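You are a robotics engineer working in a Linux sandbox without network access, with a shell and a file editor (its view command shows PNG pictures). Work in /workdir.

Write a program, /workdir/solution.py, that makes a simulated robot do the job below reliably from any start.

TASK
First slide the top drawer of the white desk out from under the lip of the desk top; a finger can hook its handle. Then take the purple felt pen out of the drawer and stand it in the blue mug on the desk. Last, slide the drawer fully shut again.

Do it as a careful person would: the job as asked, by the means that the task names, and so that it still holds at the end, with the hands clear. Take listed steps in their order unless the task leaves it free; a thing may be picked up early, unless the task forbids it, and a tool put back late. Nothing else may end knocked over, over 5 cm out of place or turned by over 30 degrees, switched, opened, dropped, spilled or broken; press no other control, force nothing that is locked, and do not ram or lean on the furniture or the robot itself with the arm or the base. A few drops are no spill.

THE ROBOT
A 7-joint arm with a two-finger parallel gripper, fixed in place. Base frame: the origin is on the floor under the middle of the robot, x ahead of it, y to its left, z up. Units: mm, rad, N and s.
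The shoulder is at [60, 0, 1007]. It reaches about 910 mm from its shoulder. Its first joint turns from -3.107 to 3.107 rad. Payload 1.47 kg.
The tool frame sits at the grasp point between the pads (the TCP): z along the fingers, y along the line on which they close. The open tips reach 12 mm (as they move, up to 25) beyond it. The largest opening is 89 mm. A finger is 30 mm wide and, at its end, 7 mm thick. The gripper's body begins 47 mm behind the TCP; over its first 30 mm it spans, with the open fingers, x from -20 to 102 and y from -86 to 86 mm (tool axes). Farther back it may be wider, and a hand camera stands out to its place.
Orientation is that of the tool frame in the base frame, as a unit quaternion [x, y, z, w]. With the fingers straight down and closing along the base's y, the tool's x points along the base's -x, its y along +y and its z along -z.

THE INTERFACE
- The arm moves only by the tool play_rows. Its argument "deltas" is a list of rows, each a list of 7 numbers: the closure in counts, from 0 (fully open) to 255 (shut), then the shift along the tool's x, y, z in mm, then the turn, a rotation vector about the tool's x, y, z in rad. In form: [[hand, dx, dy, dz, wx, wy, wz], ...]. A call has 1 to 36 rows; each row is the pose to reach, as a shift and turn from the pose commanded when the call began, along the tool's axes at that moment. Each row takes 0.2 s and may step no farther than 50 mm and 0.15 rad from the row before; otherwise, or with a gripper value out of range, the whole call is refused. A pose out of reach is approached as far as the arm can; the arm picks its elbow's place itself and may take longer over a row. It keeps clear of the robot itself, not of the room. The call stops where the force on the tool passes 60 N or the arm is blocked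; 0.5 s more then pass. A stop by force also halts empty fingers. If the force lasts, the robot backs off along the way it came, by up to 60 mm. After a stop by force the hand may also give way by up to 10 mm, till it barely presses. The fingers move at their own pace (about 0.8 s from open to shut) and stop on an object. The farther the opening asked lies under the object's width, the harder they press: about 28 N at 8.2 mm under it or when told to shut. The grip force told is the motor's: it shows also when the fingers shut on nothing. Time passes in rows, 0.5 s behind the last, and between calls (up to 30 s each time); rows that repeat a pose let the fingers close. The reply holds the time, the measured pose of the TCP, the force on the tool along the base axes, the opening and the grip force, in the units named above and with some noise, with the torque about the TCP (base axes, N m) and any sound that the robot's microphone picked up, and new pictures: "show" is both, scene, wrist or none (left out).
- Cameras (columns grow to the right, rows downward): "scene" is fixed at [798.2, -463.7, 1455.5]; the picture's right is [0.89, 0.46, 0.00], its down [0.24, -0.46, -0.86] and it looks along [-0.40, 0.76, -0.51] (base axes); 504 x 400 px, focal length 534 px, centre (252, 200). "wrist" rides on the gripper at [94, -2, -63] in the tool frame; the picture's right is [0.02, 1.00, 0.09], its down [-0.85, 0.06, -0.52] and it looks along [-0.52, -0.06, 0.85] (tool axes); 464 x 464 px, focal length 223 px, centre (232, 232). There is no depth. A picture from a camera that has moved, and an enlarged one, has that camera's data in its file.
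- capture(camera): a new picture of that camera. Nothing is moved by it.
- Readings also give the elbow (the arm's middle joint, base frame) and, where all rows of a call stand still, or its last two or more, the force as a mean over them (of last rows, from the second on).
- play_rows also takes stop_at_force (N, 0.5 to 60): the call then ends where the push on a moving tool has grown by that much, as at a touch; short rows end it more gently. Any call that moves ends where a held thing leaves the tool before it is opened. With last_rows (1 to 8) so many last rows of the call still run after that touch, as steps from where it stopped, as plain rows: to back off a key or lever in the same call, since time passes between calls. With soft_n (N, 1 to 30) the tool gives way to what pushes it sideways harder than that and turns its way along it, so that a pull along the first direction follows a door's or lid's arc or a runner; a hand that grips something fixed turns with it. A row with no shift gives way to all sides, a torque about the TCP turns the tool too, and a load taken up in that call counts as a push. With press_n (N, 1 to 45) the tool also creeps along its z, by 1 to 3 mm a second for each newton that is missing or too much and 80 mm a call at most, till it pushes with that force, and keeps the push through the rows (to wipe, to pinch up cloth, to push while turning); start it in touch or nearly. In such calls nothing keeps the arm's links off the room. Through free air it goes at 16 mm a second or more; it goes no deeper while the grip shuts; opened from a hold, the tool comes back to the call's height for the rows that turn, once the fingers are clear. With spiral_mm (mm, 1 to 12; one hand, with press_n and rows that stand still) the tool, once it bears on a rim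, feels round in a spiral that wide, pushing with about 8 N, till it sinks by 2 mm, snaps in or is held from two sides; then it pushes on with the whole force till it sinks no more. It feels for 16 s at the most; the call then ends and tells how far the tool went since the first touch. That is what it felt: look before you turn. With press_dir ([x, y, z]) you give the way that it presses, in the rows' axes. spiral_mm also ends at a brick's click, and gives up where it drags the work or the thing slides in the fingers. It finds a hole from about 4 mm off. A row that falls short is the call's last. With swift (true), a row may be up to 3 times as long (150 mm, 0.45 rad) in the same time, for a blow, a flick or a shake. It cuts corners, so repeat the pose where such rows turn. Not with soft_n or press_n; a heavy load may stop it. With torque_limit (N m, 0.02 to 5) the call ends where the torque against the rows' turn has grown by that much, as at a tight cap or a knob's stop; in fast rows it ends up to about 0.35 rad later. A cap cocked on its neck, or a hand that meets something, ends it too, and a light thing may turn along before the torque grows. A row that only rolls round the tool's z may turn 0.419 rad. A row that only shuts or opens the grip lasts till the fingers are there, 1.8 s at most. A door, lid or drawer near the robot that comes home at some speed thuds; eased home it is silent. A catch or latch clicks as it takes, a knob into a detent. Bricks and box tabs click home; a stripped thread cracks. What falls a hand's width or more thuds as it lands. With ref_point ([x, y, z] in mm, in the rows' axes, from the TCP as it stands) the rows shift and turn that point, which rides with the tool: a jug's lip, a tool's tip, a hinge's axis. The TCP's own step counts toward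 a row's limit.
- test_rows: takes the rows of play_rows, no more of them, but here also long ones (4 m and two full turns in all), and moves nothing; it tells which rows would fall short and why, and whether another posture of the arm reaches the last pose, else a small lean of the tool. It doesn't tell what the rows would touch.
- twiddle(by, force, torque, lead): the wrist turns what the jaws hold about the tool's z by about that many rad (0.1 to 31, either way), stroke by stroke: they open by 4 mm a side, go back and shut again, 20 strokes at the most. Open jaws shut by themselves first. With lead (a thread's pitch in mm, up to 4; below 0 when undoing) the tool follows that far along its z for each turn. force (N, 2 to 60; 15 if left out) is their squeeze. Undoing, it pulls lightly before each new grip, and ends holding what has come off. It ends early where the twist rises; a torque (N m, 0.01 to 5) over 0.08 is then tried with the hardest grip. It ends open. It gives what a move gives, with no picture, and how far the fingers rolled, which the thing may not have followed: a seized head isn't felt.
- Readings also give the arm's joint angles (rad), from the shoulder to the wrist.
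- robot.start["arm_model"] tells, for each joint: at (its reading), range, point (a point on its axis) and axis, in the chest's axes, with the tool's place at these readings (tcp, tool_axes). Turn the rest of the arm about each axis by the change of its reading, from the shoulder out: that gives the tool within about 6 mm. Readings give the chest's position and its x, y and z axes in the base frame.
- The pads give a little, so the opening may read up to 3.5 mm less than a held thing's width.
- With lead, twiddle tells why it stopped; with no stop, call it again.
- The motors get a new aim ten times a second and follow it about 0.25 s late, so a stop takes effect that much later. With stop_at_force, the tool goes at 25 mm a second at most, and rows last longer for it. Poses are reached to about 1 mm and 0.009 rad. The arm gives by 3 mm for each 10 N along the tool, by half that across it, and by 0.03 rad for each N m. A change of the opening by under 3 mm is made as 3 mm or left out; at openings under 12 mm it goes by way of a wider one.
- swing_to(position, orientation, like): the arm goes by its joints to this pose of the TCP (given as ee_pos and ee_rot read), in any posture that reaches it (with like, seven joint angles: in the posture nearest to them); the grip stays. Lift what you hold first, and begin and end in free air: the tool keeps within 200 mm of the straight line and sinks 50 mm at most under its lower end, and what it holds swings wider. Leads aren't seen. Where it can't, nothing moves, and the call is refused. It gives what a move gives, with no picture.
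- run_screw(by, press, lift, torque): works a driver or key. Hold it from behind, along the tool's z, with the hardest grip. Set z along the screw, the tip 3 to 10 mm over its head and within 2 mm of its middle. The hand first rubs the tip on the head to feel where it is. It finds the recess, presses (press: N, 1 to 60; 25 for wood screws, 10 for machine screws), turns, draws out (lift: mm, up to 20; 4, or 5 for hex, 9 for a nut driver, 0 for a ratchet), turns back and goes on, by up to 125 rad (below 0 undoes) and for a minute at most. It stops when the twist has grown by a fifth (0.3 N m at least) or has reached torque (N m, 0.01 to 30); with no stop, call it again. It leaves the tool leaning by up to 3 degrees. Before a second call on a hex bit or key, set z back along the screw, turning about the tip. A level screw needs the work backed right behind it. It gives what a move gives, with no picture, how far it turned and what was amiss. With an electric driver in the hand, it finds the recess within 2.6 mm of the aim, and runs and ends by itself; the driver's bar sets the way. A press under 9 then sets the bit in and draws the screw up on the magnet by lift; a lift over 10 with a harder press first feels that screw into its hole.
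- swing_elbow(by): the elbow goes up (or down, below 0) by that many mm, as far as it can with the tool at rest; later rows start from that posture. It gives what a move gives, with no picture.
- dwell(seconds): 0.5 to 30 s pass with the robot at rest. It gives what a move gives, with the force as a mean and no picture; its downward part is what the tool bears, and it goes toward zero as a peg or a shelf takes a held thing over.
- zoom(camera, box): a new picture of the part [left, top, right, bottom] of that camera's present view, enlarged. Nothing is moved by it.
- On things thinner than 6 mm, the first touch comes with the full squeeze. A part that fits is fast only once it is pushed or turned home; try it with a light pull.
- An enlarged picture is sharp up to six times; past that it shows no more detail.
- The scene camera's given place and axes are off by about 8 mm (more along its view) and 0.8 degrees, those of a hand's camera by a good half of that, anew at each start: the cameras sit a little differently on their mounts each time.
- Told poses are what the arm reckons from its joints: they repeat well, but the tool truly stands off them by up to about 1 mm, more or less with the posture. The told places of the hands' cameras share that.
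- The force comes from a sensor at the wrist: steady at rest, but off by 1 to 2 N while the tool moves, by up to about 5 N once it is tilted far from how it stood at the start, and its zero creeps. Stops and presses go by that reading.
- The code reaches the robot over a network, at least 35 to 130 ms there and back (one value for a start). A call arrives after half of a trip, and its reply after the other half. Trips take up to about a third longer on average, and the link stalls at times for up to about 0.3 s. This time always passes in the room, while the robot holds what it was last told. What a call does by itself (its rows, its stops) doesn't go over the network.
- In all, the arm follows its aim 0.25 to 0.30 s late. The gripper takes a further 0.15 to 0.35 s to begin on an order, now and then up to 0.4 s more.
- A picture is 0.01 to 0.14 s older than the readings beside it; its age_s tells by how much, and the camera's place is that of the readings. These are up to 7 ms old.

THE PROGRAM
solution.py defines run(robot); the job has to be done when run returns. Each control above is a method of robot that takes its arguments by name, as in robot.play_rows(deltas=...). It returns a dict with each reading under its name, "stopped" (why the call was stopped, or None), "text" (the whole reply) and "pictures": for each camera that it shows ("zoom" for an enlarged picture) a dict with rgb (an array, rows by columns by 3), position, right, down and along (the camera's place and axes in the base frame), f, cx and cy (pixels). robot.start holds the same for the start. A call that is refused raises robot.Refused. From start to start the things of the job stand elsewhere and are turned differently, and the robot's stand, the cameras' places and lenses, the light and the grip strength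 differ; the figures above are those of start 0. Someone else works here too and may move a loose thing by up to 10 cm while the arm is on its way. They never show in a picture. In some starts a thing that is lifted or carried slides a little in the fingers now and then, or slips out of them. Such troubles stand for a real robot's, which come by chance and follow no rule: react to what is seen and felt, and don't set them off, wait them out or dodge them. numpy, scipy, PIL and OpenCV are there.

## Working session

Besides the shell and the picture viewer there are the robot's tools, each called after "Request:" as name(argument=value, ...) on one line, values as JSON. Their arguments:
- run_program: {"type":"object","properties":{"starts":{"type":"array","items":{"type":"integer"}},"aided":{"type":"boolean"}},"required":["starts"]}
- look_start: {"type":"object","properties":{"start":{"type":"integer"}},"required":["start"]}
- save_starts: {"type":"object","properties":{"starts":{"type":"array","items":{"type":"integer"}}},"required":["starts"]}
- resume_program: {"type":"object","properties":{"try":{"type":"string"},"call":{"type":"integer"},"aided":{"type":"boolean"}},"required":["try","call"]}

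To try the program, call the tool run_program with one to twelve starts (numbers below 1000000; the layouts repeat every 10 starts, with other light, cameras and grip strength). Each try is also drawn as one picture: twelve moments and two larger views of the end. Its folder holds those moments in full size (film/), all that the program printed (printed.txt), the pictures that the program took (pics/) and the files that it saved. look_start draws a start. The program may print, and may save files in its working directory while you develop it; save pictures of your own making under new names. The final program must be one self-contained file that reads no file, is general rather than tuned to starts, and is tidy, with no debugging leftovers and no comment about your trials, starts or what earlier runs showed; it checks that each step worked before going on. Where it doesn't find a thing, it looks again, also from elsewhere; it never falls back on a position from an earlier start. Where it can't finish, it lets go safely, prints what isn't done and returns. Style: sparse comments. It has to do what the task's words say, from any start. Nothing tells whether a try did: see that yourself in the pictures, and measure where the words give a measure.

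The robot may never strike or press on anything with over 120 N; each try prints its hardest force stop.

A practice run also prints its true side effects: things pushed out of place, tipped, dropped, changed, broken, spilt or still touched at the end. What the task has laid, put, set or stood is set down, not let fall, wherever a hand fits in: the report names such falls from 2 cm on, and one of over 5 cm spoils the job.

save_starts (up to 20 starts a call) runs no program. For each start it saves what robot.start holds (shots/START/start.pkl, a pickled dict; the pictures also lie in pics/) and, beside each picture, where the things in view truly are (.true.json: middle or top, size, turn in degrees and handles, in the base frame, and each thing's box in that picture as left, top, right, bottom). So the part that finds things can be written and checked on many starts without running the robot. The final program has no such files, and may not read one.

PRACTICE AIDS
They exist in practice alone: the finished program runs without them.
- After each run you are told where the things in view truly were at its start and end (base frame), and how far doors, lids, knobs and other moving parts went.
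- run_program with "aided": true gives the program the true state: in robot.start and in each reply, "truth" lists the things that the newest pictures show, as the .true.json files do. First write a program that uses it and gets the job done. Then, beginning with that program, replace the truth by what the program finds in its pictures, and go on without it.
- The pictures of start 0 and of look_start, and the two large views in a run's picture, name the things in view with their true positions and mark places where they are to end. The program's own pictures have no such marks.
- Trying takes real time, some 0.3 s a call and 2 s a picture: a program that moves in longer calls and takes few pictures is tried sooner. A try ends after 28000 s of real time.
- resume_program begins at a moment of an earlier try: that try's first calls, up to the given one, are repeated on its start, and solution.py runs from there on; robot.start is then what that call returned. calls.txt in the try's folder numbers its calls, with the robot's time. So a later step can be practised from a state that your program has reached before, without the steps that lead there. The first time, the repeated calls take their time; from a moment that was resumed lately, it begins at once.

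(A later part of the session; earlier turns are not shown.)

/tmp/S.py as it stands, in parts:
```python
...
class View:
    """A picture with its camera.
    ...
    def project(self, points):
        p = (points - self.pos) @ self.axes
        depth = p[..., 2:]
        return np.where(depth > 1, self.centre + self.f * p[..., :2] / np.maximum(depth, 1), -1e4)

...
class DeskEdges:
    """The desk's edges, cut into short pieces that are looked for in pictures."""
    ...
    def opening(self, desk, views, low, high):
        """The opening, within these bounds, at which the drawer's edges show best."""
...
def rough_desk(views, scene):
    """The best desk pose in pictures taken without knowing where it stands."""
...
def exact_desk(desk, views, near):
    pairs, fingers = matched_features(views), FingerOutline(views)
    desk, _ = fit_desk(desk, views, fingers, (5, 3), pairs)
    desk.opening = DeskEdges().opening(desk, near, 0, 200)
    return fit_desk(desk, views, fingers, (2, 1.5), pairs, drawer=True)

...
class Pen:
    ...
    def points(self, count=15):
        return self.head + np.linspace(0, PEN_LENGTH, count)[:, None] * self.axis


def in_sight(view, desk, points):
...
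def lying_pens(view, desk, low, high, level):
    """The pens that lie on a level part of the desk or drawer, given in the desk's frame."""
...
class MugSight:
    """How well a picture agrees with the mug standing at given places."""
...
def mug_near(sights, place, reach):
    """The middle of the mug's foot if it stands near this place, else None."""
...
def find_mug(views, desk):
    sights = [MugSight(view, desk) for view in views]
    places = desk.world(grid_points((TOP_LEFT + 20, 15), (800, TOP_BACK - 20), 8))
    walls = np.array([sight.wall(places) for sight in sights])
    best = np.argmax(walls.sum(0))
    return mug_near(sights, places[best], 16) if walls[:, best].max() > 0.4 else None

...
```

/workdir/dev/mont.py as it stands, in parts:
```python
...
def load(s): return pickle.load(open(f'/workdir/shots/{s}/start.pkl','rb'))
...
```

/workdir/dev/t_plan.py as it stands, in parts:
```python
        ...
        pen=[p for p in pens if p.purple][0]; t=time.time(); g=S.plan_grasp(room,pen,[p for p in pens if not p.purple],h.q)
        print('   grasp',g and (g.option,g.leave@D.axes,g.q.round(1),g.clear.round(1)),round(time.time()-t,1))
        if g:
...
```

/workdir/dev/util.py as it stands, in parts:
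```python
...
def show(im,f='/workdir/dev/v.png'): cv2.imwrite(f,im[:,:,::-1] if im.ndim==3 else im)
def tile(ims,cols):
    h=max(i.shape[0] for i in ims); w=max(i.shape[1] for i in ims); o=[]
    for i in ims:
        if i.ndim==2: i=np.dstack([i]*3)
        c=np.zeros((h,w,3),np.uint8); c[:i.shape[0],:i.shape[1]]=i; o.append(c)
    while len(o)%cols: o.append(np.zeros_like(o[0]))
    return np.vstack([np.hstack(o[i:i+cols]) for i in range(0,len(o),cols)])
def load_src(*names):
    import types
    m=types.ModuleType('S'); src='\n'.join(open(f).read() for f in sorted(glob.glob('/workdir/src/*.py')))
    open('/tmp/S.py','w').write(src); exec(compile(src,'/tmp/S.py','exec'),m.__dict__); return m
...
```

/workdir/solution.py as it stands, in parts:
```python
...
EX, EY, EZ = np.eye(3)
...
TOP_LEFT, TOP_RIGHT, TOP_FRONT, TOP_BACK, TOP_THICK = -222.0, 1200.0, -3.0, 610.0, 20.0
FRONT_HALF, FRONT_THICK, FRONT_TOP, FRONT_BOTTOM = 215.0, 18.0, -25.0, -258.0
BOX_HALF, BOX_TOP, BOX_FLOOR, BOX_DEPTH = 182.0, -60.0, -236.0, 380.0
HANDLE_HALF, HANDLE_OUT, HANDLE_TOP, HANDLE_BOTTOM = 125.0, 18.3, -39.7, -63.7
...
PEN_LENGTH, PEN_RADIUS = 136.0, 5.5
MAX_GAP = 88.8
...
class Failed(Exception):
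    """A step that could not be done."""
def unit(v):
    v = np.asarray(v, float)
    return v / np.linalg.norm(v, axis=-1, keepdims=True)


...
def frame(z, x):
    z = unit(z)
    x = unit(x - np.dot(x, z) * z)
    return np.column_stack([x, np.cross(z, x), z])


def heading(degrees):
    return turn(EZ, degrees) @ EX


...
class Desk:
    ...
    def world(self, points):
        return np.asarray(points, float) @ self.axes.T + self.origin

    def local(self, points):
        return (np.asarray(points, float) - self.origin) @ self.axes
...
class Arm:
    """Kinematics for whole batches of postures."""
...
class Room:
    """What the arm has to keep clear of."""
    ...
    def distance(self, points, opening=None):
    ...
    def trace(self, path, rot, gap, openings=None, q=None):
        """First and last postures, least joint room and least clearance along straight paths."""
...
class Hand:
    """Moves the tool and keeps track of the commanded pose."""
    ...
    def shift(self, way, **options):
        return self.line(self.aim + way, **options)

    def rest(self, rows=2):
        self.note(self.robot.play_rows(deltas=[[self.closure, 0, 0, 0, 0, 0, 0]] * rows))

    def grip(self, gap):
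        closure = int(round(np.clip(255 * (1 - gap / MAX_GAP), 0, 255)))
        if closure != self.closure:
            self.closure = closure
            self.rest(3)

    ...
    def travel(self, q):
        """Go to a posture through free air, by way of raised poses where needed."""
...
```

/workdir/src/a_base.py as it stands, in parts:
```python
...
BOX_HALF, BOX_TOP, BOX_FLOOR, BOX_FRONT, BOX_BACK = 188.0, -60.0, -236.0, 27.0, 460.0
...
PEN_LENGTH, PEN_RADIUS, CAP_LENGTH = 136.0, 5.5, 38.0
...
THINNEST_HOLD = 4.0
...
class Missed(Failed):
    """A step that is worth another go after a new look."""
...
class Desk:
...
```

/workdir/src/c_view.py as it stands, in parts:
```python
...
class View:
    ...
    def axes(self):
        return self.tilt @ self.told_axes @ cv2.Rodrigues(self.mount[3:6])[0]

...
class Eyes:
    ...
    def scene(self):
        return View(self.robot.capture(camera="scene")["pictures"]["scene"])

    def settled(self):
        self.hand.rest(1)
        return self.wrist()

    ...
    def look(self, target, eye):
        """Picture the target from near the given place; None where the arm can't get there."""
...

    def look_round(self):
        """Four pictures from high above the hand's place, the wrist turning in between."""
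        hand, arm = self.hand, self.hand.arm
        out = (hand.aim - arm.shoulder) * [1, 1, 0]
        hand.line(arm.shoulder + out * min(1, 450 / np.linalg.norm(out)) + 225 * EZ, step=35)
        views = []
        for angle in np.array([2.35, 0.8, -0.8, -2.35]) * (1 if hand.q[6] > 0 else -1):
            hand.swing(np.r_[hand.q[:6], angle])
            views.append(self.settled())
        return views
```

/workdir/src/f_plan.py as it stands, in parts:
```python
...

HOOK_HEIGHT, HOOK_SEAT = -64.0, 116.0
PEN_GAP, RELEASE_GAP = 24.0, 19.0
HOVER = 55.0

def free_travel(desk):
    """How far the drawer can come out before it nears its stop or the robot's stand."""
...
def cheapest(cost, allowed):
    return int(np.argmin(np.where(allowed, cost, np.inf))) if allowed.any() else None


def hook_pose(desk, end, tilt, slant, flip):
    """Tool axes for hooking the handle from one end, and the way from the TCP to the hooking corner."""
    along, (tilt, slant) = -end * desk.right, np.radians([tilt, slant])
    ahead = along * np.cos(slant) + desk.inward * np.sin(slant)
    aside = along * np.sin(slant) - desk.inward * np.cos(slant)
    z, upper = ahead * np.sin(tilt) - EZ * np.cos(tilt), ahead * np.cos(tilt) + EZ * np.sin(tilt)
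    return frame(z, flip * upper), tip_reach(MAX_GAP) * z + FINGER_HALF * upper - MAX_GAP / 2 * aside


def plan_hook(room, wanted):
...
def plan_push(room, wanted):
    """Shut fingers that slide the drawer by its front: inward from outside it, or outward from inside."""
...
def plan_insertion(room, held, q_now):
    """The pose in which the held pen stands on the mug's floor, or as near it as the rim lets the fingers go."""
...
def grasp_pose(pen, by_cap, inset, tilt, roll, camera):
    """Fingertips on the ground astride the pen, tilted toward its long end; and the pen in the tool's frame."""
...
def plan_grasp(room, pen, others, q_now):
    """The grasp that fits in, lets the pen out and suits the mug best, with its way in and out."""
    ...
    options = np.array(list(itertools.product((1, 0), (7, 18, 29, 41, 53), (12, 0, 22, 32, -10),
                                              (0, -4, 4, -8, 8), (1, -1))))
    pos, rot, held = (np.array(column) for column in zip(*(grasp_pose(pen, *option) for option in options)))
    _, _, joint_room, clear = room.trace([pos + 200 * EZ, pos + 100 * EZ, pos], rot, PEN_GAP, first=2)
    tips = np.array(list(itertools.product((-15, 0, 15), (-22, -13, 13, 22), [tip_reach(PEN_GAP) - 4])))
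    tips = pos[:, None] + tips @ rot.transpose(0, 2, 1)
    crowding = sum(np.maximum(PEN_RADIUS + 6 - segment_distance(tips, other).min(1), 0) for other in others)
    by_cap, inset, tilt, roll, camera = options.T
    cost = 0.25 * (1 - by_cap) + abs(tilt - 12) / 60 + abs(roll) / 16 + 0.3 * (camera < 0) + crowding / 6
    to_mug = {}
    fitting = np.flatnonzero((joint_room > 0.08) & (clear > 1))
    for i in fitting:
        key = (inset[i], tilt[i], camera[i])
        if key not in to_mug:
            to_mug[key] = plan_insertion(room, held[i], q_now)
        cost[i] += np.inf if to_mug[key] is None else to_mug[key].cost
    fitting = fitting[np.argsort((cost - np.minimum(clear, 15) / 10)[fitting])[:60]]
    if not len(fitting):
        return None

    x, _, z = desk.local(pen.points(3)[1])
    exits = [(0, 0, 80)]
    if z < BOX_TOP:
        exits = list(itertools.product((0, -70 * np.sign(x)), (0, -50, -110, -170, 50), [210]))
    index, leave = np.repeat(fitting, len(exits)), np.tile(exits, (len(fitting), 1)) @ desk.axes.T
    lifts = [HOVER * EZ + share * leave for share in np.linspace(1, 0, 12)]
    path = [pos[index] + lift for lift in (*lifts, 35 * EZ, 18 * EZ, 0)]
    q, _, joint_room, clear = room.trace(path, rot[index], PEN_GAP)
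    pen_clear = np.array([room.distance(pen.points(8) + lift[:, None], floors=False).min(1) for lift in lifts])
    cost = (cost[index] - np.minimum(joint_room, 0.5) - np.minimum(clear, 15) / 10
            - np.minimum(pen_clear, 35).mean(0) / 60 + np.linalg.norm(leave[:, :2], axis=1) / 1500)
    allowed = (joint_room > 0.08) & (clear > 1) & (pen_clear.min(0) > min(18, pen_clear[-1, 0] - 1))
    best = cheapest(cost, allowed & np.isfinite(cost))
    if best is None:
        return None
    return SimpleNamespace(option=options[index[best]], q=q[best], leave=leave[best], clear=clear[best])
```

```bash
cd /workdir && python - <<'E'
s=open('src/f_plan.py').read()
s=s.replace("HOVER = 55.0","HOVER = 38.0")
s=s.replace("abs(roll) / 16 + 0.3","(roll / 9) ** 2 + 0.3")
s=s.replace("fitting = fitting[np.argsort((cost - np.minimum(clear, 15) / 10)[fitting])[:60]]","fitting = fitting[np.argsort((cost - comfort(joint_room, clear))[fitting])[:60]]")
i=s.index("    x, _, z = desk.local(pen.points(3)[1])")
s=s[:i]+'''    x, _, z = desk.local(pen.points(3)[1])
    in_drawer = z < BOX_TOP
    sidesteps = list(itertools.product((0, -40 * np.sign(x)), (0, -35, -70, -120, 35), [HOVER + 25]))
    sidesteps = np.array(sidesteps if in_drawer else sidesteps[:1]) @ desk.axes.T
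    index, aside = np.repeat(fitting, len(sidesteps)), np.tile(sidesteps, (len(fitting), 1))
    top = aside + (205 if in_drawer else 70) * EZ
    lifts = [*np.linspace(top, aside, 11), *np.linspace(aside, [HOVER * EZ] * len(aside), 5)[1:]]
    path = [pos[index] + lift for lift in (*lifts, HOVER / 2 * EZ, 0)]
    q, _, joint_room, clear = room.trace(path, rot[index], PEN_GAP)
    wide = room.trace(path[:11:2], rot[index], PEN_GAP)[3]
    pen_clear = np.array([room.distance(pen.points(8) + lift[:, None], floors=False).min(1) for lift in lifts])
    cost = (cost[index] - comfort(joint_room, clear) - np.minimum(np.minimum(wide, pen_clear[:11].min(0)), 35) / 100
            + np.linalg.norm(aside[:, :2], axis=1) / 1500)
    allowed = (joint_room > 0.08) & (clear > 1) & (pen_clear.min(0) > min(18, pen_clear[-1, 0] - 1))
    best = cheapest(cost, allowed & np.isfinite(cost))
    if best is None:
        return None
    return SimpleNamespace(option=options[index[best]], q=q[best], aside=aside[best], top=top[best], clear=clear[best])
'''
s=s.replace('''def hook_pose(''','''def comfort(joint_room, clear):
    return np.minimum(joint_room, 0.5) + 0.4 * np.sqrt(np.clip(clear, 0, 16))


def hook_pose(''')
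open('src/f_plan.py','w').write(s)
E
cat > src/g_job.py <<'E'
# ---------------------------------------------------------------- the job

class Job:
    def __init__(self, robot):
        self.room = Room(Arm(robot.start))
        self.hand = Hand(robot, self.room)
        self.eyes = Eyes(robot, self.hand)

    @property
    def desk(self):
        return self.room.desk

    def looks(self, *places):
        """Pictures for pairs of target and eye in the desk's frame, as far as the arm gets there."""
        for target, eye in places:
            view = self.eyes.look(self.desk.world(target), self.desk.world(eye))
            if view is not None:
                yield view

    def find_desk(self):
        views = [self.eyes.first]
        for swing in (0, 50, -100):
            views += self.eyes.look_round(swing)
            self.room.desk, share = rough_desk(views, self.eyes.scene())
            if share > 0.5:
                near = list(self.looks(((0, 100, 0), (0, -130, 340)), ((-50, -20, -60), (-140, -220, 230)),
                                       ((50, -20, -60), (150, -220, 230))))
                views += near
                self.room.desk, share = exact_desk(self.desk, views, near)
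                if near and share > 0.62:
                    self.room.mug = find_mug(views, self.desk)
                    return
            self.room.desk = None
        raise Failed("the desk was not found")

    def locate_mug(self):
        places = [((x, y, 40), (x, y - 230, 300)) for y in (150, 400) for x in (0, 350)]
        if self.room.mug is not None:
            mug, home = self.desk.local([self.room.mug, self.room.arm.shoulder])
            places.insert(0, (mug + 50 * EZ, mug + 220 * unit((home - mug) * [1, 1, 0]) + 330 * EZ))
        for view in self.looks(*places):
            found = find_mug([view], self.desk)
            if found is not None:
                self.room.mug = found
                return
        raise Failed("the blue mug was not found")

    # ------------------------------------------------------------ the drawer

    def measure_opening(self, low, high):
        face = -self.desk.opening
        self.desk.opening = high
        views = list(self.looks(*[((x / 3, face, -80), (x, face - 170, 250)) for x in (-110, 110)]))
        self.desk.opening = DeskEdges().opening(self.desk, views, low, high) if views else -face

    def pull(self, hook):
        """Slip a fingertip's corner under the handle from its end and pull; tells whether it stayed in."""
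        hand, desk = self.hand, self.desk
        along = -hook.end * desk.right

        def beside(out):
            return desk.world((hook.end * (HANDLE_HALF + 15), -desk.opening - out, HOOK_HEIGHT)) - hook.corner

        def corner():
            return desk.local(hand.pos + hook.corner)

        hand.grip(MAX_GAP)
        hand.travel(hook.q)
        hand.line(beside(14))
        hand.rest()
        unloaded = hand.force
        hand.line(beside(0), step=1.5, touch=3)
        hand.shift(-2 * desk.inward)
        hooked = hand.shift(34 * along, step=1.5, touch=7)
        log('seat', hooked, corner(), hand.force - unloaded)
        hand.shift(4 * along, step=2)
        for stroke, length in enumerate([8, 8, 12, 20, 40] + [60] * 10):
            desk.opening = -corner()[1] - HOOK_DEPTH
            force = hand.force - unloaded
            push, drag = -force @ along, force @ desk.inward
            log('pull', corner(), force @ desk.axes)
            hooked = hooked and push > 1 and abs(corner()[0]) > HOOK_SEAT - 10
            if not hooked or desk.opening > hook.goal - 3:
                break
            # The slanted finger stays in only while it is pressed in about as hard as it pulls.
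            press = np.clip(0.45 * (min(7 + 0.8 * drag, 30) - push) + 2 * (stroke < 2), -2, 6)
            hooked = not hand.shift(press * along - min(length, hook.goal - desk.opening) * desk.inward,
                                    step=5 if stroke < 4 else 10)
        hand.line(hand.pos, step=5)
        hand.shift(-24 * along, step=5)
        hand.shift(70 * EZ)
        return hooked

    def open_drawer(self):
        desk, wanted = self.desk, free_travel(self.desk)
        for _ in range(4):
            hook = plan_hook(self.room, wanted)
            if hook is None:
                break
            before = desk.opening
            if self.pull(hook):
                break
            self.measure_opening(max(before - 20, 0), min(desk.opening + 60, wanted + 12))
            if desk.opening > 90:
                self.slide(wanted)
        if desk.opening < min(150, wanted - 15):
            raise Failed("the drawer did not come out")

    def slide(self, wanted):
        """Move the drawer toward this opening with shut fingers."""
        hand, desk = self.hand, self.desk
        push = plan_push(self.room, wanted)
        if push is None:
            return False
        hand.grip(0)
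        hand.travel(push.q)
        hand.line(push.before, step=12)
        hand.rest()
        unloaded = hand.force
        hand.line(push.start, step=3)
        length = (push.end - push.start) @ push.way
        for done, step in ((min(25, length - 12), 4), (length - 35, 10), (length - 12, 4)):
            if done > (hand.aim - push.start) @ push.way and hand.line(push.start + done * push.way, step=step):
                break
            log('push', (push.end - hand.pos) @ push.way, (hand.force - unloaded) @ desk.axes)
        left = (push.end - hand.pos) @ push.way
        if push.goal > 0:
            hand.shift(left * push.way, step=3)
        else:
            self.press_home(push, unloaded)
        desk.opening = max(push.goal + (push.end - hand.pos) @ desk.inward, 0)
        hand.line(hand.pos - 20 * push.way, step=6)
        hand.shift(60 * EZ)
        return True

    def press_home(self, push, unloaded):
        hand = self.hand
        for _ in range(12):
            before, force_before = hand.pos, hand.force
            hand.shift(np.clip((push.end - hand.pos) @ push.way - 1, 5, 15) * push.way, step=1.5)
            log('home', (push.end - hand.pos) @ push.way, (hand.force - unloaded) @ self.desk.axes)
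            stands = (hand.pos - before) @ push.way < 1.5 and (force_before - hand.force) @ push.way > 3
            if (stands and (push.end - hand.pos) @ push.way < 3) or (unloaded - hand.force) @ push.way > 44:
                return

    def shut_drawer(self):
        for _ in range(4):
            if not self.slide(0):
                break
            if self.desk.opening < 10:
                self.measure_opening(-4, 40)
                log('measured', self.desk.opening)
                if self.desk.opening < 3:
                    return
        raise Failed("the drawer did not shut")

    # ------------------------------------------------------------ the pen

    def pens_in(self, view, in_drawer):
        desk = self.desk
        if in_drawer:
            return lying_pens(view, desk, (-BOX_HALF - 12, FRONT_THICK - desk.opening),
                              (BOX_HALF + 12, BOX_BACK - desk.opening), BOX_FLOOR)
        return lying_pens(view, desk, (TOP_LEFT - 10, -10), (600, TOP_BACK), 0)

    def find_pen(self):
        """The purple pen and the others round it, in the drawer or else on the desk."""
        out = self.desk.opening
        floor = np.array([0, 190 - out, BOX_FLOOR])
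        drawer = [(floor, (0, -0.6 * out, 150)), (floor + [-80, 60, 0], (90, -0.8 * out, 110)),
                  (floor + [80, 60, 0], (-90, -0.8 * out, 110)), (floor - 100 * EY, (0, -0.3 * out, 170))]
        top = [((x, y, 0), (x, y - 70, 330)) for x, y in ((60, 140), (280, 140), (200, 380), (-60, 330))]
        for in_drawer, places in ((True, drawer), (False, top)):
            for view in self.looks(*places):
                pens = self.pens_in(view, in_drawer)
                for pen in pens:
                    if pen.purple:
                        return pen, [other for other in pens if other is not pen]
        return None, []

    def pen_again(self, pen):
        """The pen as the hand's camera shows it from here, or None if it is no longer where it was."""
        view = self.eyes.settled()
        cap = pen.head + CAP_LENGTH / 2 * pen.axis
        middle = self.desk.local(pen.points(3)[1])
        for seen in lying_pens(view, self.desk, middle[:2] - 190, middle[:2] + 190, middle[2] - PEN_RADIUS):
            if seen.purple:
                log('again', (seen.points(2) - pen.points(2)) @ self.desk.axes)
                return seen if np.linalg.norm(seen.points(2) - pen.points(2), axis=1).max() < 9 else None
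        log('again: not seen')
        around_cap = cap + np.array([30 * heading(angle) for angle in range(0, 360, 30)])
        return None if in_sight(view, self.desk, np.r_[around_cap, pen.points()]).all() else pen

    def pick(self, pen, grasp):
        hand = self.hand
        hand.grip(PEN_GAP)
        hand.travel(grasp.q)
        pos, rot, held = grasp_pose(pen, *grasp.option)
        way_out = [pos + grasp.top]
        try:
            for lift in (grasp.aside, HOVER * EZ, 5 * EZ):
                pen = self.pen_again(pen)
                if pen is None:
                    raise Missed("the pen has moved")
                pos, rot, held = grasp_pose(pen, *grasp.option)
                if hand.line(pos + lift, rot, step=5, touch=8):
                    raise Missed("the hand met something on its way to the pen")
                way_out.insert(0, pos + lift)
            for gap in (PEN_GAP, 15) if grasp.option[3] else (PEN_GAP,):
                hand.grip(gap)
                touched = hand.line(pos - 9 * EZ, step=1, touch=3)
                log('floor', touched, hand.pos - pos, hand.gap, hand.force)
            hand.grip(0)
            log('gripped', hand.gap, hand.force)
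            if not THINNEST_HOLD < hand.gap < 14:
                hand.grip(PEN_GAP)
                raise Missed("the fingers did not get the pen")
            hand.held = held
        finally:
            for place in way_out:
                hand.line(place, step=12)
        self.eyes.settled()

    def stand_in_mug(self):
        hand, room = self.hand, self.room
        for _ in range(4):
            insertion = plan_insertion(room, hand.held, hand.q)
            if insertion is None:
                raise Failed("the mug is out of reach")
            log('insertion', insertion)
            hand.travel(insertion.q)
            view = self.eyes.settled()
            seen = mug_near([MugSight(view, self.desk)], room.mug, 10)
            log('mug', None if seen is None else seen - room.mug)
            if seen is not None and np.linalg.norm(seen - room.mug) < 9:
                break
            seen = find_mug([view], self.desk)
            if seen is None:
                self.locate_mug()
            else:
                room.mug = seen
        else:
            raise Failed("the mug is not under the pen")
        correction, room.mug = seen - room.mug, seen
        hand.line(insertion.above + correction)
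        goal = insertion.pos + correction
        stopped = hand.line(goal + 8 * EZ, step=5, touch=3)
        log('down', stopped, hand.pos - goal, hand.force)
        stopped = hand.line(goal - 2 * EZ, step=1, touch=2)
        log('down', stopped, hand.pos - goal, hand.force, hand.gap)
        self.eyes.settled()
        hand.held = None
        hand.grip(RELEASE_GAP)
        hand.shift(-40 * hand.aim_rot[:, 2] + 12 * EZ, step=6)
        hand.shift(70 * EZ)

    def move_pen(self):
        if self.room.mug is None:
            self.locate_mug()
        for _ in range(6):
            pen, others = self.find_pen()
            grasp = pen and plan_grasp(self.room, pen, others, self.hand.q)
            log('pen', pen and self.desk.local(pen.points(2)), grasp)
            if grasp is None:
                if self.desk.opening < free_travel(self.desk) - 10 and self.slide(free_travel(self.desk)):
                    continue
                raise Failed("the purple pen was not found" if pen is None else "the hand does not fit round the pen")
            try:
                self.pick(pen, grasp)
                self.stand_in_mug()
                self.eyes.look(self.room.mug + 60 * EZ, self.room.mug + 330 * EZ)
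                return
            except Missed as miss:
                print(f"Once more: {miss}.")
        raise Failed("the pen could not be brought to the mug")


def run(robot):
    job = Job(robot)
    job.find_desk()
    log('desk', job.desk.origin, job.desk.yaw, job.desk.opening, job.room.mug)
    job.open_drawer()
    job.move_pen()
    job.shut_drawer()
E
python - <<'E'
s=open('/workdir/src/c_view.py').read()
i=s.index("    def look_round")
s=s[:i]+'''    def look_round(self, swing):
        """Four pictures from high up, after swinging the arm by so many degrees; the wrist turns in between."""
        hand, arm = self.hand, self.hand.arm
        out = (hand.aim - arm.shoulder) * [1, 1, 0]
        high = arm.shoulder + out * min(1, 450 / np.linalg.norm(out)) + 225 * EZ
        hand.line(high, frame(-EZ, hand.aim_rot[:, 0]), step=35)
        base = np.clip(hand.q[0] + np.radians(swing), -2, 2)
        views = []
        for angle in np.array([2.35, 0.8, -0.8, -2.35]) * (1 if hand.q[6] > 0 else -1):
            hand.swing(np.r_[base if swing else hand.q[0], hand.q[1:6], angle])
            views.append(self.settled())
        return views
'''
open('/workdir/src/c_view.py','w').write(s)
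s=open('/workdir/src/f_plan.py').read()
s=s.replace("HOOK_HEIGHT, HOOK_SEAT = -64.0, 116.0","HOOK_HEIGHT, HOOK_SEAT, HOOK_DEPTH = -64.0, 116.0, 5.0")
open('/workdir/src/f_plan.py','w').write(s)
E
cat > dev/z_log.py <<'E'


# ---- development logging
import pickle, sys, traceback
np.set_printoptions(precision=1, suppress=True, linewidth=250)
_VIEWS = []
_CALLS = [0]
def log(*a):
    with open('log.txt', 'a') as f:
        print(f'[{_CALLS[0]}]', *[round(x, 1) if isinstance(x, float) else str(x).replace('\n', '') for x in a], file=f)
_run = run
def run(robot):
    class Spy:
        def __getattr__(self, k):
            v = getattr(robot, k)
            if k in ('start', 'Refused'): return v
            def call(**kw):
                _CALLS[0] += 1
                r = v(**kw)
                for line in r['text'].splitlines():
                    if 'sound' in line.lower() or 'heard' in line.lower(): log('SOUND', line[:150])
                if r.get('stopped') and 'stop_at_force' not in kw: log('STOPPED', r['stopped'][:200])
                return r
            return call
    wrist, init, jobs = Eyes.wrist, Job.__init__, []
    def spy_wrist(self):
        v = wrist(self); d = self.hand.room.desk; h = self.hand.held
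        _VIEWS.append(dict(v={k: x for k, x in v.__dict__.items() if k != 'shade'}, call=_CALLS[0], by=[f.name for f in traceback.extract_stack()][-6:-1], gap=self.hand.gap,
                           desk=d and (d.origin, d.yaw, d.opening), mug=self.hand.room.mug, held=h and (h.head, h.axis), q=self.hand.q))
        return v
    def spy_init(self, r): jobs.append(self); init(self, r)
    Eyes.wrist, Job.__init__ = spy_wrist, spy_init
    try:
        _run(Spy())
    except Exception:
        log(traceback.format_exc()); print(traceback.format_exc()[-700:])
    finally:
        pickle.dump(_VIEWS, open('views.pkl', 'wb'))
E
cat > build.sh <<'E'
#!/bin/bash
# dev build keeps the log lines; final build strips them
cd /workdir
python - "$1" <<'P'
import glob,sys,re
s='\n\n'.join(open(f).read() for f in sorted(glob.glob('src/*.py')))
if sys.argv[1]=='final': s=''.join(l for l in s.splitlines(True) if not re.match(r'\s*log\(',l))
else: s+=open('dev/z_log.py').read()+(open(sys.argv[1]).read() if sys.argv[1] else '')
compile(s,'solution.py','exec'); open('solution.py','w').write(s)
P
E
chmod +x build.sh; ./build.sh; sed -i 's/g.leave@D.axes/g.aside@D.axes/' dev/t_plan.py; cd dev; python t_plan.py | grep -A1 grasp | grep -v '^--'
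```

```text
   grasp (array([ 1, 29, 12,  0,  1]), array([ -0., -35.,  63.]), array([ 0.8,  0.3, -0. ,  2.1, -0.3,  0.7,  1.5]), np.float64(17.7)) 6.8
   insert [0.5 0.5 0.  1.6 1.7 0.3 1.2] -0.55 drop 0.0 2 0.0 0.1
   grasp (array([ 1, 29, 12,  0,  1]), array([   0., -120.,   63.]), array([ 0.5,  0.1,  0. ,  2.4,  0.3,  0.5, -1.1]), np.float64(28.7)) 6.5
   insert [0.7 0.5 0.  1.6 1.9 0.1 1.1] -0.56 drop 0.0 2 0.0 0.1
   grasp (array([ 1, 29, 12,  4,  1]), array([ 0., 35., 63.]), array([ 0. , -0.1, -0. ,  2.6,  0.2,  0.8, -2.1]), np.float64(5.2)) 6.1
   insert [ 0.2  0.2 -0.   2.   2.1  0.3  0.9] -0.58 drop 0.0 2 0.0 0.2
   grasp (array([ 1, 29, 12,  8,  1]), array([40., 35., 63.]), array([ 1.1,  0.1, -0. ,  2.4,  0.3,  0.8, -1.8]), np.float64(3.2)) 2.3
   insert [ 1.5  0.8 -0.   1.2 -1.   1.2 -1.1] 0.96 drop 12.0 2 0.0 0.1
   grasp (array([ 1,  7, 12, -4,  1]), array([ 0.,  0., 63.]), array([ 0.4, -0.1,  0. ,  2.6, -0.2,  0.8,  2.3]), np.float64(30.6)) 6.7
   insert [-0.2  0.7  0.   1.3  0.7  0.2  2.4] -0.34 drop 0.0 2 0.0 0.1
   grasp (array([ 1, 18,  0, -8, -1]), array([ 40., -70.,  63.]), array([-0.7, -0. , -0. ,  2.6,  0.3,  0.5,  0.3]), np.float64(8.8)) 4.2
   insert [-0.4  0.9 -0.   1.1 -2.   0.7  2.2] -0.43 drop 0.0 2 0.0 0.1
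   grasp (array([ 0,  7, 12,  0, -1]), array([ 0.,  0., 63.]), array([ 0.3,  0.2, -0. ,  2.2, -0.2,  0.9, -0.6]), np.float64(30.9)) 6.5
   insert [ 0.8  0.8  0.   1.3  0.1 -0.1 -0.1] -0.76 drop 0.0 2 0.0 0.1
   grasp (array([ 0, 29, 12, -4,  1]), array([-40., -35.,  63.]), array([-0.8,  0.3, -0. ,  2.2,  0.3,  0.8, -2.3]), np.float64(14.9)) 6.1
   insert [-0.7  0.2 -0.   2.   1.9  0.4  1. ] -0.58 drop 0.0 2 0.0 0.2
```

Request:
run_program(starts=[0,3,4,6])

```text
start 0: the program ran to its end; ended at 159 s after 109 calls; force stops 0; side effects: kept felt pen6 is still touched; picture: runs/012_start0/film.png
truly, at the start (base frame, mm): top desk drawer middle [620.0, 552.0, 586.0], slid to 0.0 (shut 0.0, open 374.0); mug middle [722.0, 362.0, 804.0], turned 78.0 degrees
truly, at the end (base frame, mm): top desk drawer middle [385.0, 298.0, 586.0], slid to 346.7 (shut 0.0, open 374.0); felt pen middle [487.0, 443.0, 979.0], turned 106.0 degrees; mug middle [722.0, 362.0, 804.0], turned 78.0 degrees; packing tape roll middle [519.0, 595.0, 779.0], turned -172.0 degrees; playing card pack middle [768.0, 684.0, 766.0], turned -102.0 degrees
truly, parts that move: top desk drawer slides from 0 (shut) to 374 (open) mm: 0 at the start, 0 to 346.7 on the way, 346.7 at the end; middle desk drawer slides from 0 (shut) to 374 (open) mm: 0 at the start, 0 to 0 on the way, 0 at the end
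Traceback (most recent call last):
  File "solution.py", line 1395, in run
    _run(Spy())
    ~~~~^^^^^^^
  File "solution.py", line 1360, in run
    job.move_pen()
    ~~~~~~~~~~~~^^
  File "solution.py", line 1347, in move_pen
    self.stand_in_mug()
    ~~~~~~~~~~~~~~~~~^^
  File "solution.py", line 1320, in stand_in_mug
    raise Failed("the mug is not under the pen")
<run_path>.Failed: the mug is not under the pen

start 3: the program ran to its end; ended at 167 s after 111 calls; force stops 0; side effects: kept felt pen6 is still touched; picture: runs/012_start3/film.png
truly, at the start (base frame, mm): top desk drawer middle [249.0, 613.0, 581.0], slid to 70.4 (shut 0.0, open 374.0); felt pen middle [134.0, 523.0, 520.0], turned -25.0 degrees; mug middle [284.0, 663.0, 798.0], turned -117.0 degrees; packing tape roll middle [115.0, 598.0, 774.0], turned -69.0 degrees
truly, at the end (base frame, mm): top desk drawer middle [250.0, 433.0, 581.0], slid to 250.6 (shut 0.0, open 374.0); felt pen middle [261.0, 482.0, 950.0], turned -37.0 degrees; mug middle [284.0, 663.0, 798.0], turned -117.0 degrees; packing tape roll middle [115.0, 598.0, 774.0], turned -69.0 degrees; felt pen middle [286.0, 464.0, 520.0], turned -3.0 degrees; felt pen middle [286.0, 426.0, 520.0], turned -4.0 degrees
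truly, parts that move: top desk drawer slides from 0 (shut) to 374 (open) mm: 70.4 at the start, 65 to 250.6 on the way, 250.6 at the end
Traceback (most recent call last):
  File "solution.py", line 1395, in run
    _run(Spy())
    ~~~~^^^^^^^
  File "solution.py", line 1360, in run
    job.move_pen()
    ~~~~~~~~~~~~^^
  File "solution.py", line 1347, in move_pen
    self.stand_in_mug()
    ~~~~~~~~~~~~~~~~~^^
  File "solution.py", line 1320, in stand_in_mug
    raise Failed("the mug is not under the pen")
<run_path>.Failed: the mug is not under the pen

start 4: the program ran to its end; ended at 149 s after 104 calls; force stops 0; side effects: kept felt pen6 is still touched; picture: runs/012_start4/film.png
truly, at the start (base frame, mm): top desk drawer middle [707.0, 66.0, 594.0], slid to 30.2 (shut 0.0, open 374.0); felt pen middle [678.0, 91.0, 534.0], turned 76.0 degrees; mug middle [844.0, -130.0, 812.0], turned 52.0 degrees
truly, at the end (base frame, mm): 
truly, parts that move: top desk drawer slides from 0 (shut) to 374 (open) mm: 30.2 at the start, 30.2 to 249.4 on the way, 249.3 at the end; left chair armrest slides from -30 (shut) to 30 (open) mm: -0.1 at the start, -0.1 to -0.1 on the way, -0.1 at the end
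Traceback (most recent call last):
  File "solution.py", line 1395, in run
    _run(Spy())
    ~~~~^^^^^^^
  File "solution.py", line 1360, in run
    job.move_pen()
    ~~~~~~~~~~~~^^
  File "solution.py", line 1347, in move_pen
    self.stand_in_mug()
    ~~~~~~~~~~~~~~~~~^^
  File "solution.py", line 1320, in stand_in_mug
    raise Failed("the mug is not under the pen")
<run_path>.Failed: the mug is not under the pen

start 6: the program ran to its end; ended at 148 s after 107 calls; force stops 0; side effects: kept felt pen6 is still touched; picture: runs/012_start6/film.png
truly, at the start (base frame, mm): top desk drawer middle [601.0, -231.0, 580.0], slid to 50.8 (shut 0.0, open 374.0); felt pen middle [654.0, -154.0, 520.0], turned -67.0 degrees; mug middle [802.0, -432.0, 798.0], turned -22.0 degrees
truly, at the end (base frame, mm): 
truly, parts that move: top desk drawer slides from 0 (shut) to 374 (open) mm: 50.8 at the start, 50.8 to 282.2 on the way, 282.2 at the end
Traceback (most recent call last):
  File "solution.py", line 1395, in run
    _run(Spy())
    ~~~~^^^^^^^
  File "solution.py", line 1360, in run
    job.move_pen()
    ~~~~~~~~~~~~^^
  File "solution.py", line 1347, in move_pen
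    self.stand_in_mug()
    ~~~~~~~~~~~~~~~~~^^
  File "solution.py", line 1320, in stand_in_mug
    raise Failed("the mug is not under the pen")
<run_path>.Failed: the mug is not under the pen
```

```bash
cd /workdir; wc -l src/*; for s in 0 3 4 6; do echo == $s; grep -v -e '] pull' -e '^ ' runs/012_start$s/log.txt | cut -c1-230; done; cat >> dev/util.py <<'E'
def logged(S,r):
    out=[]
    for e in pickle.load(open(f'/workdir/runs/{r}/views.pkl','rb')):
        v=S.View.__new__(S.View); v.__dict__.update(e['v']); v.shade=np.log(v.rgb.astype(np.float32).mean(2)+12); v.e=e; v.desk=e['desk'] and S.Desk(*e['desk']); out.append(v)
    return out
def tag(im,t):
    im=np.ascontiguousarray(im).copy(); cv2.putText(im,str(t),(3,14),0,0.45,(255,255,0),1); return im
def dots(im,v,P,c=(255,0,0),k=1):
    for p in v.project(np.asarray(P).reshape(-1,3)):
        if abs(p).max()<5000: cv2.circle(im,tuple(np.round((p+.5)*k-.5).astype(int).tolist()),1,c,-1)
    return im
E
cd dev; python - <<'E'
from util import *
S=load_src(); ims=[]
for s in (0,3,4,6):
    L=logged(S,f'012_start{s}'); a=[v for v in L if 'pick' in v.e['by']][-2:]; b=[v for v in L if 'stand_in_mug' in v.e['by']][:2]
    for v in a+b:
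        im=tag(v.rgb,f"{s} {v.e['call']}"); dots(im,v,[v.e['mug']+39*S.heading(t)+95*S.EZ for t in range(0,360,20)]); ims.append(cv2.resize(im,(380,380)))
show(tile(ims,4))
E
```

```text
   81 src/a_base.py
  289 src/b_arm.py
  131 src/c_view.py
  232 src/d_desk.py
  156 src/e_things.py
  176 src/f_plan.py
  284 src/g_job.py
 1349 total
== 0
[24] desk [498.9 421.1 758.2] -43.1 -0.1 [718.7 344.  758.2]
[31] seat True [117.5  -5.  -64.2] [ 0.8 -0.8  0. ]
[49] pen [[ -31.1  -70.  -230.5] [  97.7  -26.4 -230.5]] namespace(option=array([ 1, 29, 12,  0,  1]), q=array([ 0.8,  0.3, -0. ,  2.1, -0.3,  0.7,  1.5]), aside=array([-23.9, -25.6,  63. ]), top=array([-23.9, -25.6, 268. ]), clea
[53] again [[-1.2  0.4  0. ] [-1.4  1.   0. ]]
[57] again: not seen
[60] again: not seen
[62] floor True [0.1 0.4 1.3] 24.1 [0.  0.5 0.5]
[63] gripped 11.2 [0.1 0.6 0.2]
[69] insertion namespace(q=array([0.5, 0.6, 0. , 1.6, 1.7, 0.3, 1.2]), above=array([723.1, 348.4, 977.7]), pos=array([718.9, 344.2, 865.7]), drop=np.float64(0.0), cost=np.float64(-0.5514592589075142))
[73] mug [ 4. 10.  0.]
[79] insertion namespace(q=array([0.5, 0.6, 0. , 1.6, 1.7, 0.3, 1.3]), above=array([724.7, 350.6, 977.7]), pos=array([720.4, 346.4, 865.7]), drop=np.float64(0.0), cost=np.float64(-0.5186659639163047))
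[83] mug None
[89] insertion namespace(q=array([0.5, 0.6, 0. , 1.6, 1.7, 0.3, 1.3]), above=array([724.7, 350.6, 977.7]), pos=array([720.4, 346.4, 865.7]), drop=np.float64(0.0), cost=np.float64(-0.5186659639163047))
[93] mug None
[99] insertion namespace(q=array([0.5, 0.6, 0. , 1.6, 1.7, 0.3, 1.3]), above=array([724.7, 350.6, 977.7]), pos=array([720.4, 346.4, 865.7]), drop=np.float64(0.0), cost=np.float64(-0.5186659639163047))
[103] mug None
[109] Traceback (most recent call last):  File "solution.py", line 1395, in run    _run(Spy())    ~~~~^^^^^^^  File "solution.py", line 1360, in run    job.move_pen()    ~~~~~~~~~~~~^^  File "solution.py", line 1347, in move_pen  
== 3
[24] desk [249.4 504.7 750.5] 0.6 70.5 [291.7 680.2 750.5]
[30] seat True [116.4 -73.9 -63.6] [ 0.6 -0.6  0. ]
[45] pen [[ -54.9 -188.5 -230.5] [-176.6 -127.8 -230.5]] namespace(option=array([ 1, 29, 12,  8,  1]), q=array([ 1.1,  0.1, -0. ,  2.4,  0.3,  0.8, -1.8]), aside=array([39.7, 35.4, 63. ]), top=array([ 39.7,  35.4, 268. ]), clear=n
[49] again [[ 0.5  0.2  0. ] [-0.4 -1.6  0. ]]
[53] again: not seen
[56] again: not seen
[58] floor True [ 0.2 -0.2  1.5] 24.5 [ 0.4 -0.4  0.5]
[60] floor True [ 0.4 -0.   1. ] 15.1 [ 0.  -0.9  0.4]
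[61] gripped 11.3 [ 0.1 -0.8  0. ]
[67] insertion namespace(q=array([ 1.5,  0.8,  0. ,  1.2, -1. ,  1.2, -1.1]), above=array([309. , 663.3, 967.8]), pos=array([287.7, 672.5, 868.2]), drop=np.float64(12.384098013704488), cost=np.float64(0.9586500850881707))
[71] mug None
[78] insertion namespace(q=array([ 1.5,  0.8,  0. ,  1.2, -1. ,  1.2, -1.1]), above=array([308.9, 664.2, 967.8]), pos=array([287.6, 673.4, 868.2]), drop=np.float64(12.384098013704488), cost=np.float64(0.9586500850881651))
[82] mug None
[89] insertion namespace(q=array([ 1.5,  0.8,  0. ,  1.2, -1. ,  1.2, -1.1]), above=array([308.9, 664.2, 967.8]), pos=array([287.6, 673.4, 868.2]), drop=np.float64(12.384098013704488), cost=np.float64(0.9586500850881651))
[93] mug None
[100] insertion namespace(q=array([ 1.5,  0.8,  0. ,  1.2, -1. ,  1.2, -1.1]), above=array([308.9, 664.2, 967.8]), pos=array([287.6, 673.4, 868.2]), drop=np.float64(12.384098013704488), cost=np.float64(0.9586500850881651))
[104] mug None
[111] Traceback (most recent call last):  File "solution.py", line 1395, in run    _run(Spy())    ~~~~^^^^^^^  File "solution.py", line 1360, in run    job.move_pen()    ~~~~~~~~~~~~^^  File "solution.py", line 1347, in move_pen  
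== 4
[24] desk [559.3  48.3 763.5] -83.0 30.1 [ 835.8 -144.9  763.5]
[31] seat True [116.2 -34.6 -63.5] [ 0.1 -1.5 -0.3]
[47] pen [[ -91.2  -70.8 -230.5] [  35.6 -120.2 -230.5]] namespace(option=array([ 1,  7, 12,  0,  1]), q=array([ 0.4,  0.1,  0. ,  2.4, -0.2,  0.8,  2.4]), aside=array([-34.7,  -4.3,  63. ]), top=array([-34.7,  -4.3, 268. ]), clea
[51] again [[-0.6 -0.6  0. ] [-0.   0.9  0. ]]
[55] again: not seen
[58] again: not seen
[60] floor True [ 0.7 -0.2  1.9] 24.0 [-0.5 -0.5  1.2]
[61] gripped 11.2 [-0.3 -0.4  0.8]
[67] insertion namespace(q=array([-0.2,  0.8,  0. ,  1.3,  0.7,  0.2,  2.4]), above=array([ 864.8, -144.9, 1001.3]), pos=array([ 845. , -144.9,  889.3]), drop=np.float64(0.0), cost=np.float64(-0.32959755158368337))
[71] mug None
[77] insertion namespace(q=array([-0.2,  0.8,  0. ,  1.3,  0.7,  0.2,  2.4]), above=array([ 865.8, -143.9, 1001.3]), pos=array([ 846. , -143.9,  889.3]), drop=np.float64(0.0), cost=np.float64(-0.32959755157177684))
[80] mug None
[86] insertion namespace(q=array([-0.2,  0.8,  0. ,  1.3,  0.7,  0.2,  2.4]), above=array([ 864.8, -143.9, 1001.3]), pos=array([ 845. , -143.9,  889.3]), drop=np.float64(0.0), cost=np.float64(-0.32959755158269366))
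[89] mug None
[95] insertion namespace(q=array([-0.2,  0.8,  0. ,  1.3,  0.7,  0.2,  2.4]), above=array([ 865.8, -143.9, 1001.3]), pos=array([ 846. , -143.9,  889.3]), drop=np.float64(0.0), cost=np.float64(-0.32959755157177684))
[98] mug None
[104] Traceback (most recent call last):  File "solution.py", line 1395, in run    _run(Spy())    ~~~~^^^^^^^  File "solution.py", line 1360, in run    job.move_pen()    ~~~~~~~~~~~~^^  File "solution.py", line 1347, in move_pen  
== 6
[24] desk [ 473.4 -229.2  750.5] -91.2 51.0 [ 789.6 -425.8  750.5]
[30] seat True [116.1 -56.7 -64. ] [ 0.6 -0.2 -0.4]
[46] pen [[ -17.3  -22.5 -230.5] [-141.1  -78.7 -230.5]] namespace(option=array([ 1, 18,  0, -8, -1]), q=array([-0.7, -0. , -0. ,  2.6,  0.3,  0.5,  0.3]), aside=array([-70.8, -38.6,  63. ]), top=array([-70.8, -38.6, 268. ]), clea
[50] again [[-1.1 -0.7  0. ] [-1.5  0.2  0. ]]
[54] again [[-0.6 -1.5  0. ] [-4.2  7.5  0. ]]
[57] again: not seen
[59] floor True [ 0.  -0.1  1.2] 24.2 [-0.4  0.1  0.6]
[61] floor True [ 0.  -0.1  0.8] 14.8 [-0.3  0.2  0.4]
[62] gripped 11.7 [-0.5  0.4  0.4]
[68] insertion namespace(q=array([-0.4,  0.9,  0. ,  1.1, -2. ,  0.7,  2.2]), above=array([ 786.2, -420.1,  975.5]), pos=array([ 783.2, -414.9,  863.5]), drop=np.float64(0.0), cost=np.float64(-0.4294473595837425))
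[72] mug None
[77] insertion namespace(q=array([-0.4,  0.9, -0. ,  1.1, -2. ,  0.7,  2.2]), above=array([ 783.1, -420.9,  975.5]), pos=array([ 780.1, -415.7,  863.5]), drop=np.float64(0.0), cost=np.float64(-0.42944735958195746))
[82] mug None
[87] insertion namespace(q=array([-0.4,  0.9,  0. ,  1.2, -2. ,  0.7,  2.2]), above=array([ 782.1, -419.9,  975.5]), pos=array([ 779.1, -414.7,  863.5]), drop=np.float64(0.0), cost=np.float64(-0.429447359581132))
[92] mug None
[97] insertion namespace(q=array([-0.4,  0.9,  0. ,  1.2, -2. ,  0.7,  2.2]), above=array([ 783.1, -419.9,  975.5]), pos=array([ 780.1, -414.7,  863.5]), drop=np.float64(0.0), cost=np.float64(-0.42944735958166863))
[102] mug None
[107] Traceback (most recent call last):  File "solution.py", line 1395, in run    _run(Spy())    ~~~~^^^^^^^  File "solution.py", line 1360, in run    job.move_pen()    ~~~~~~~~~~~~^^  File "solution.py", line 1347, in move_pen  
```

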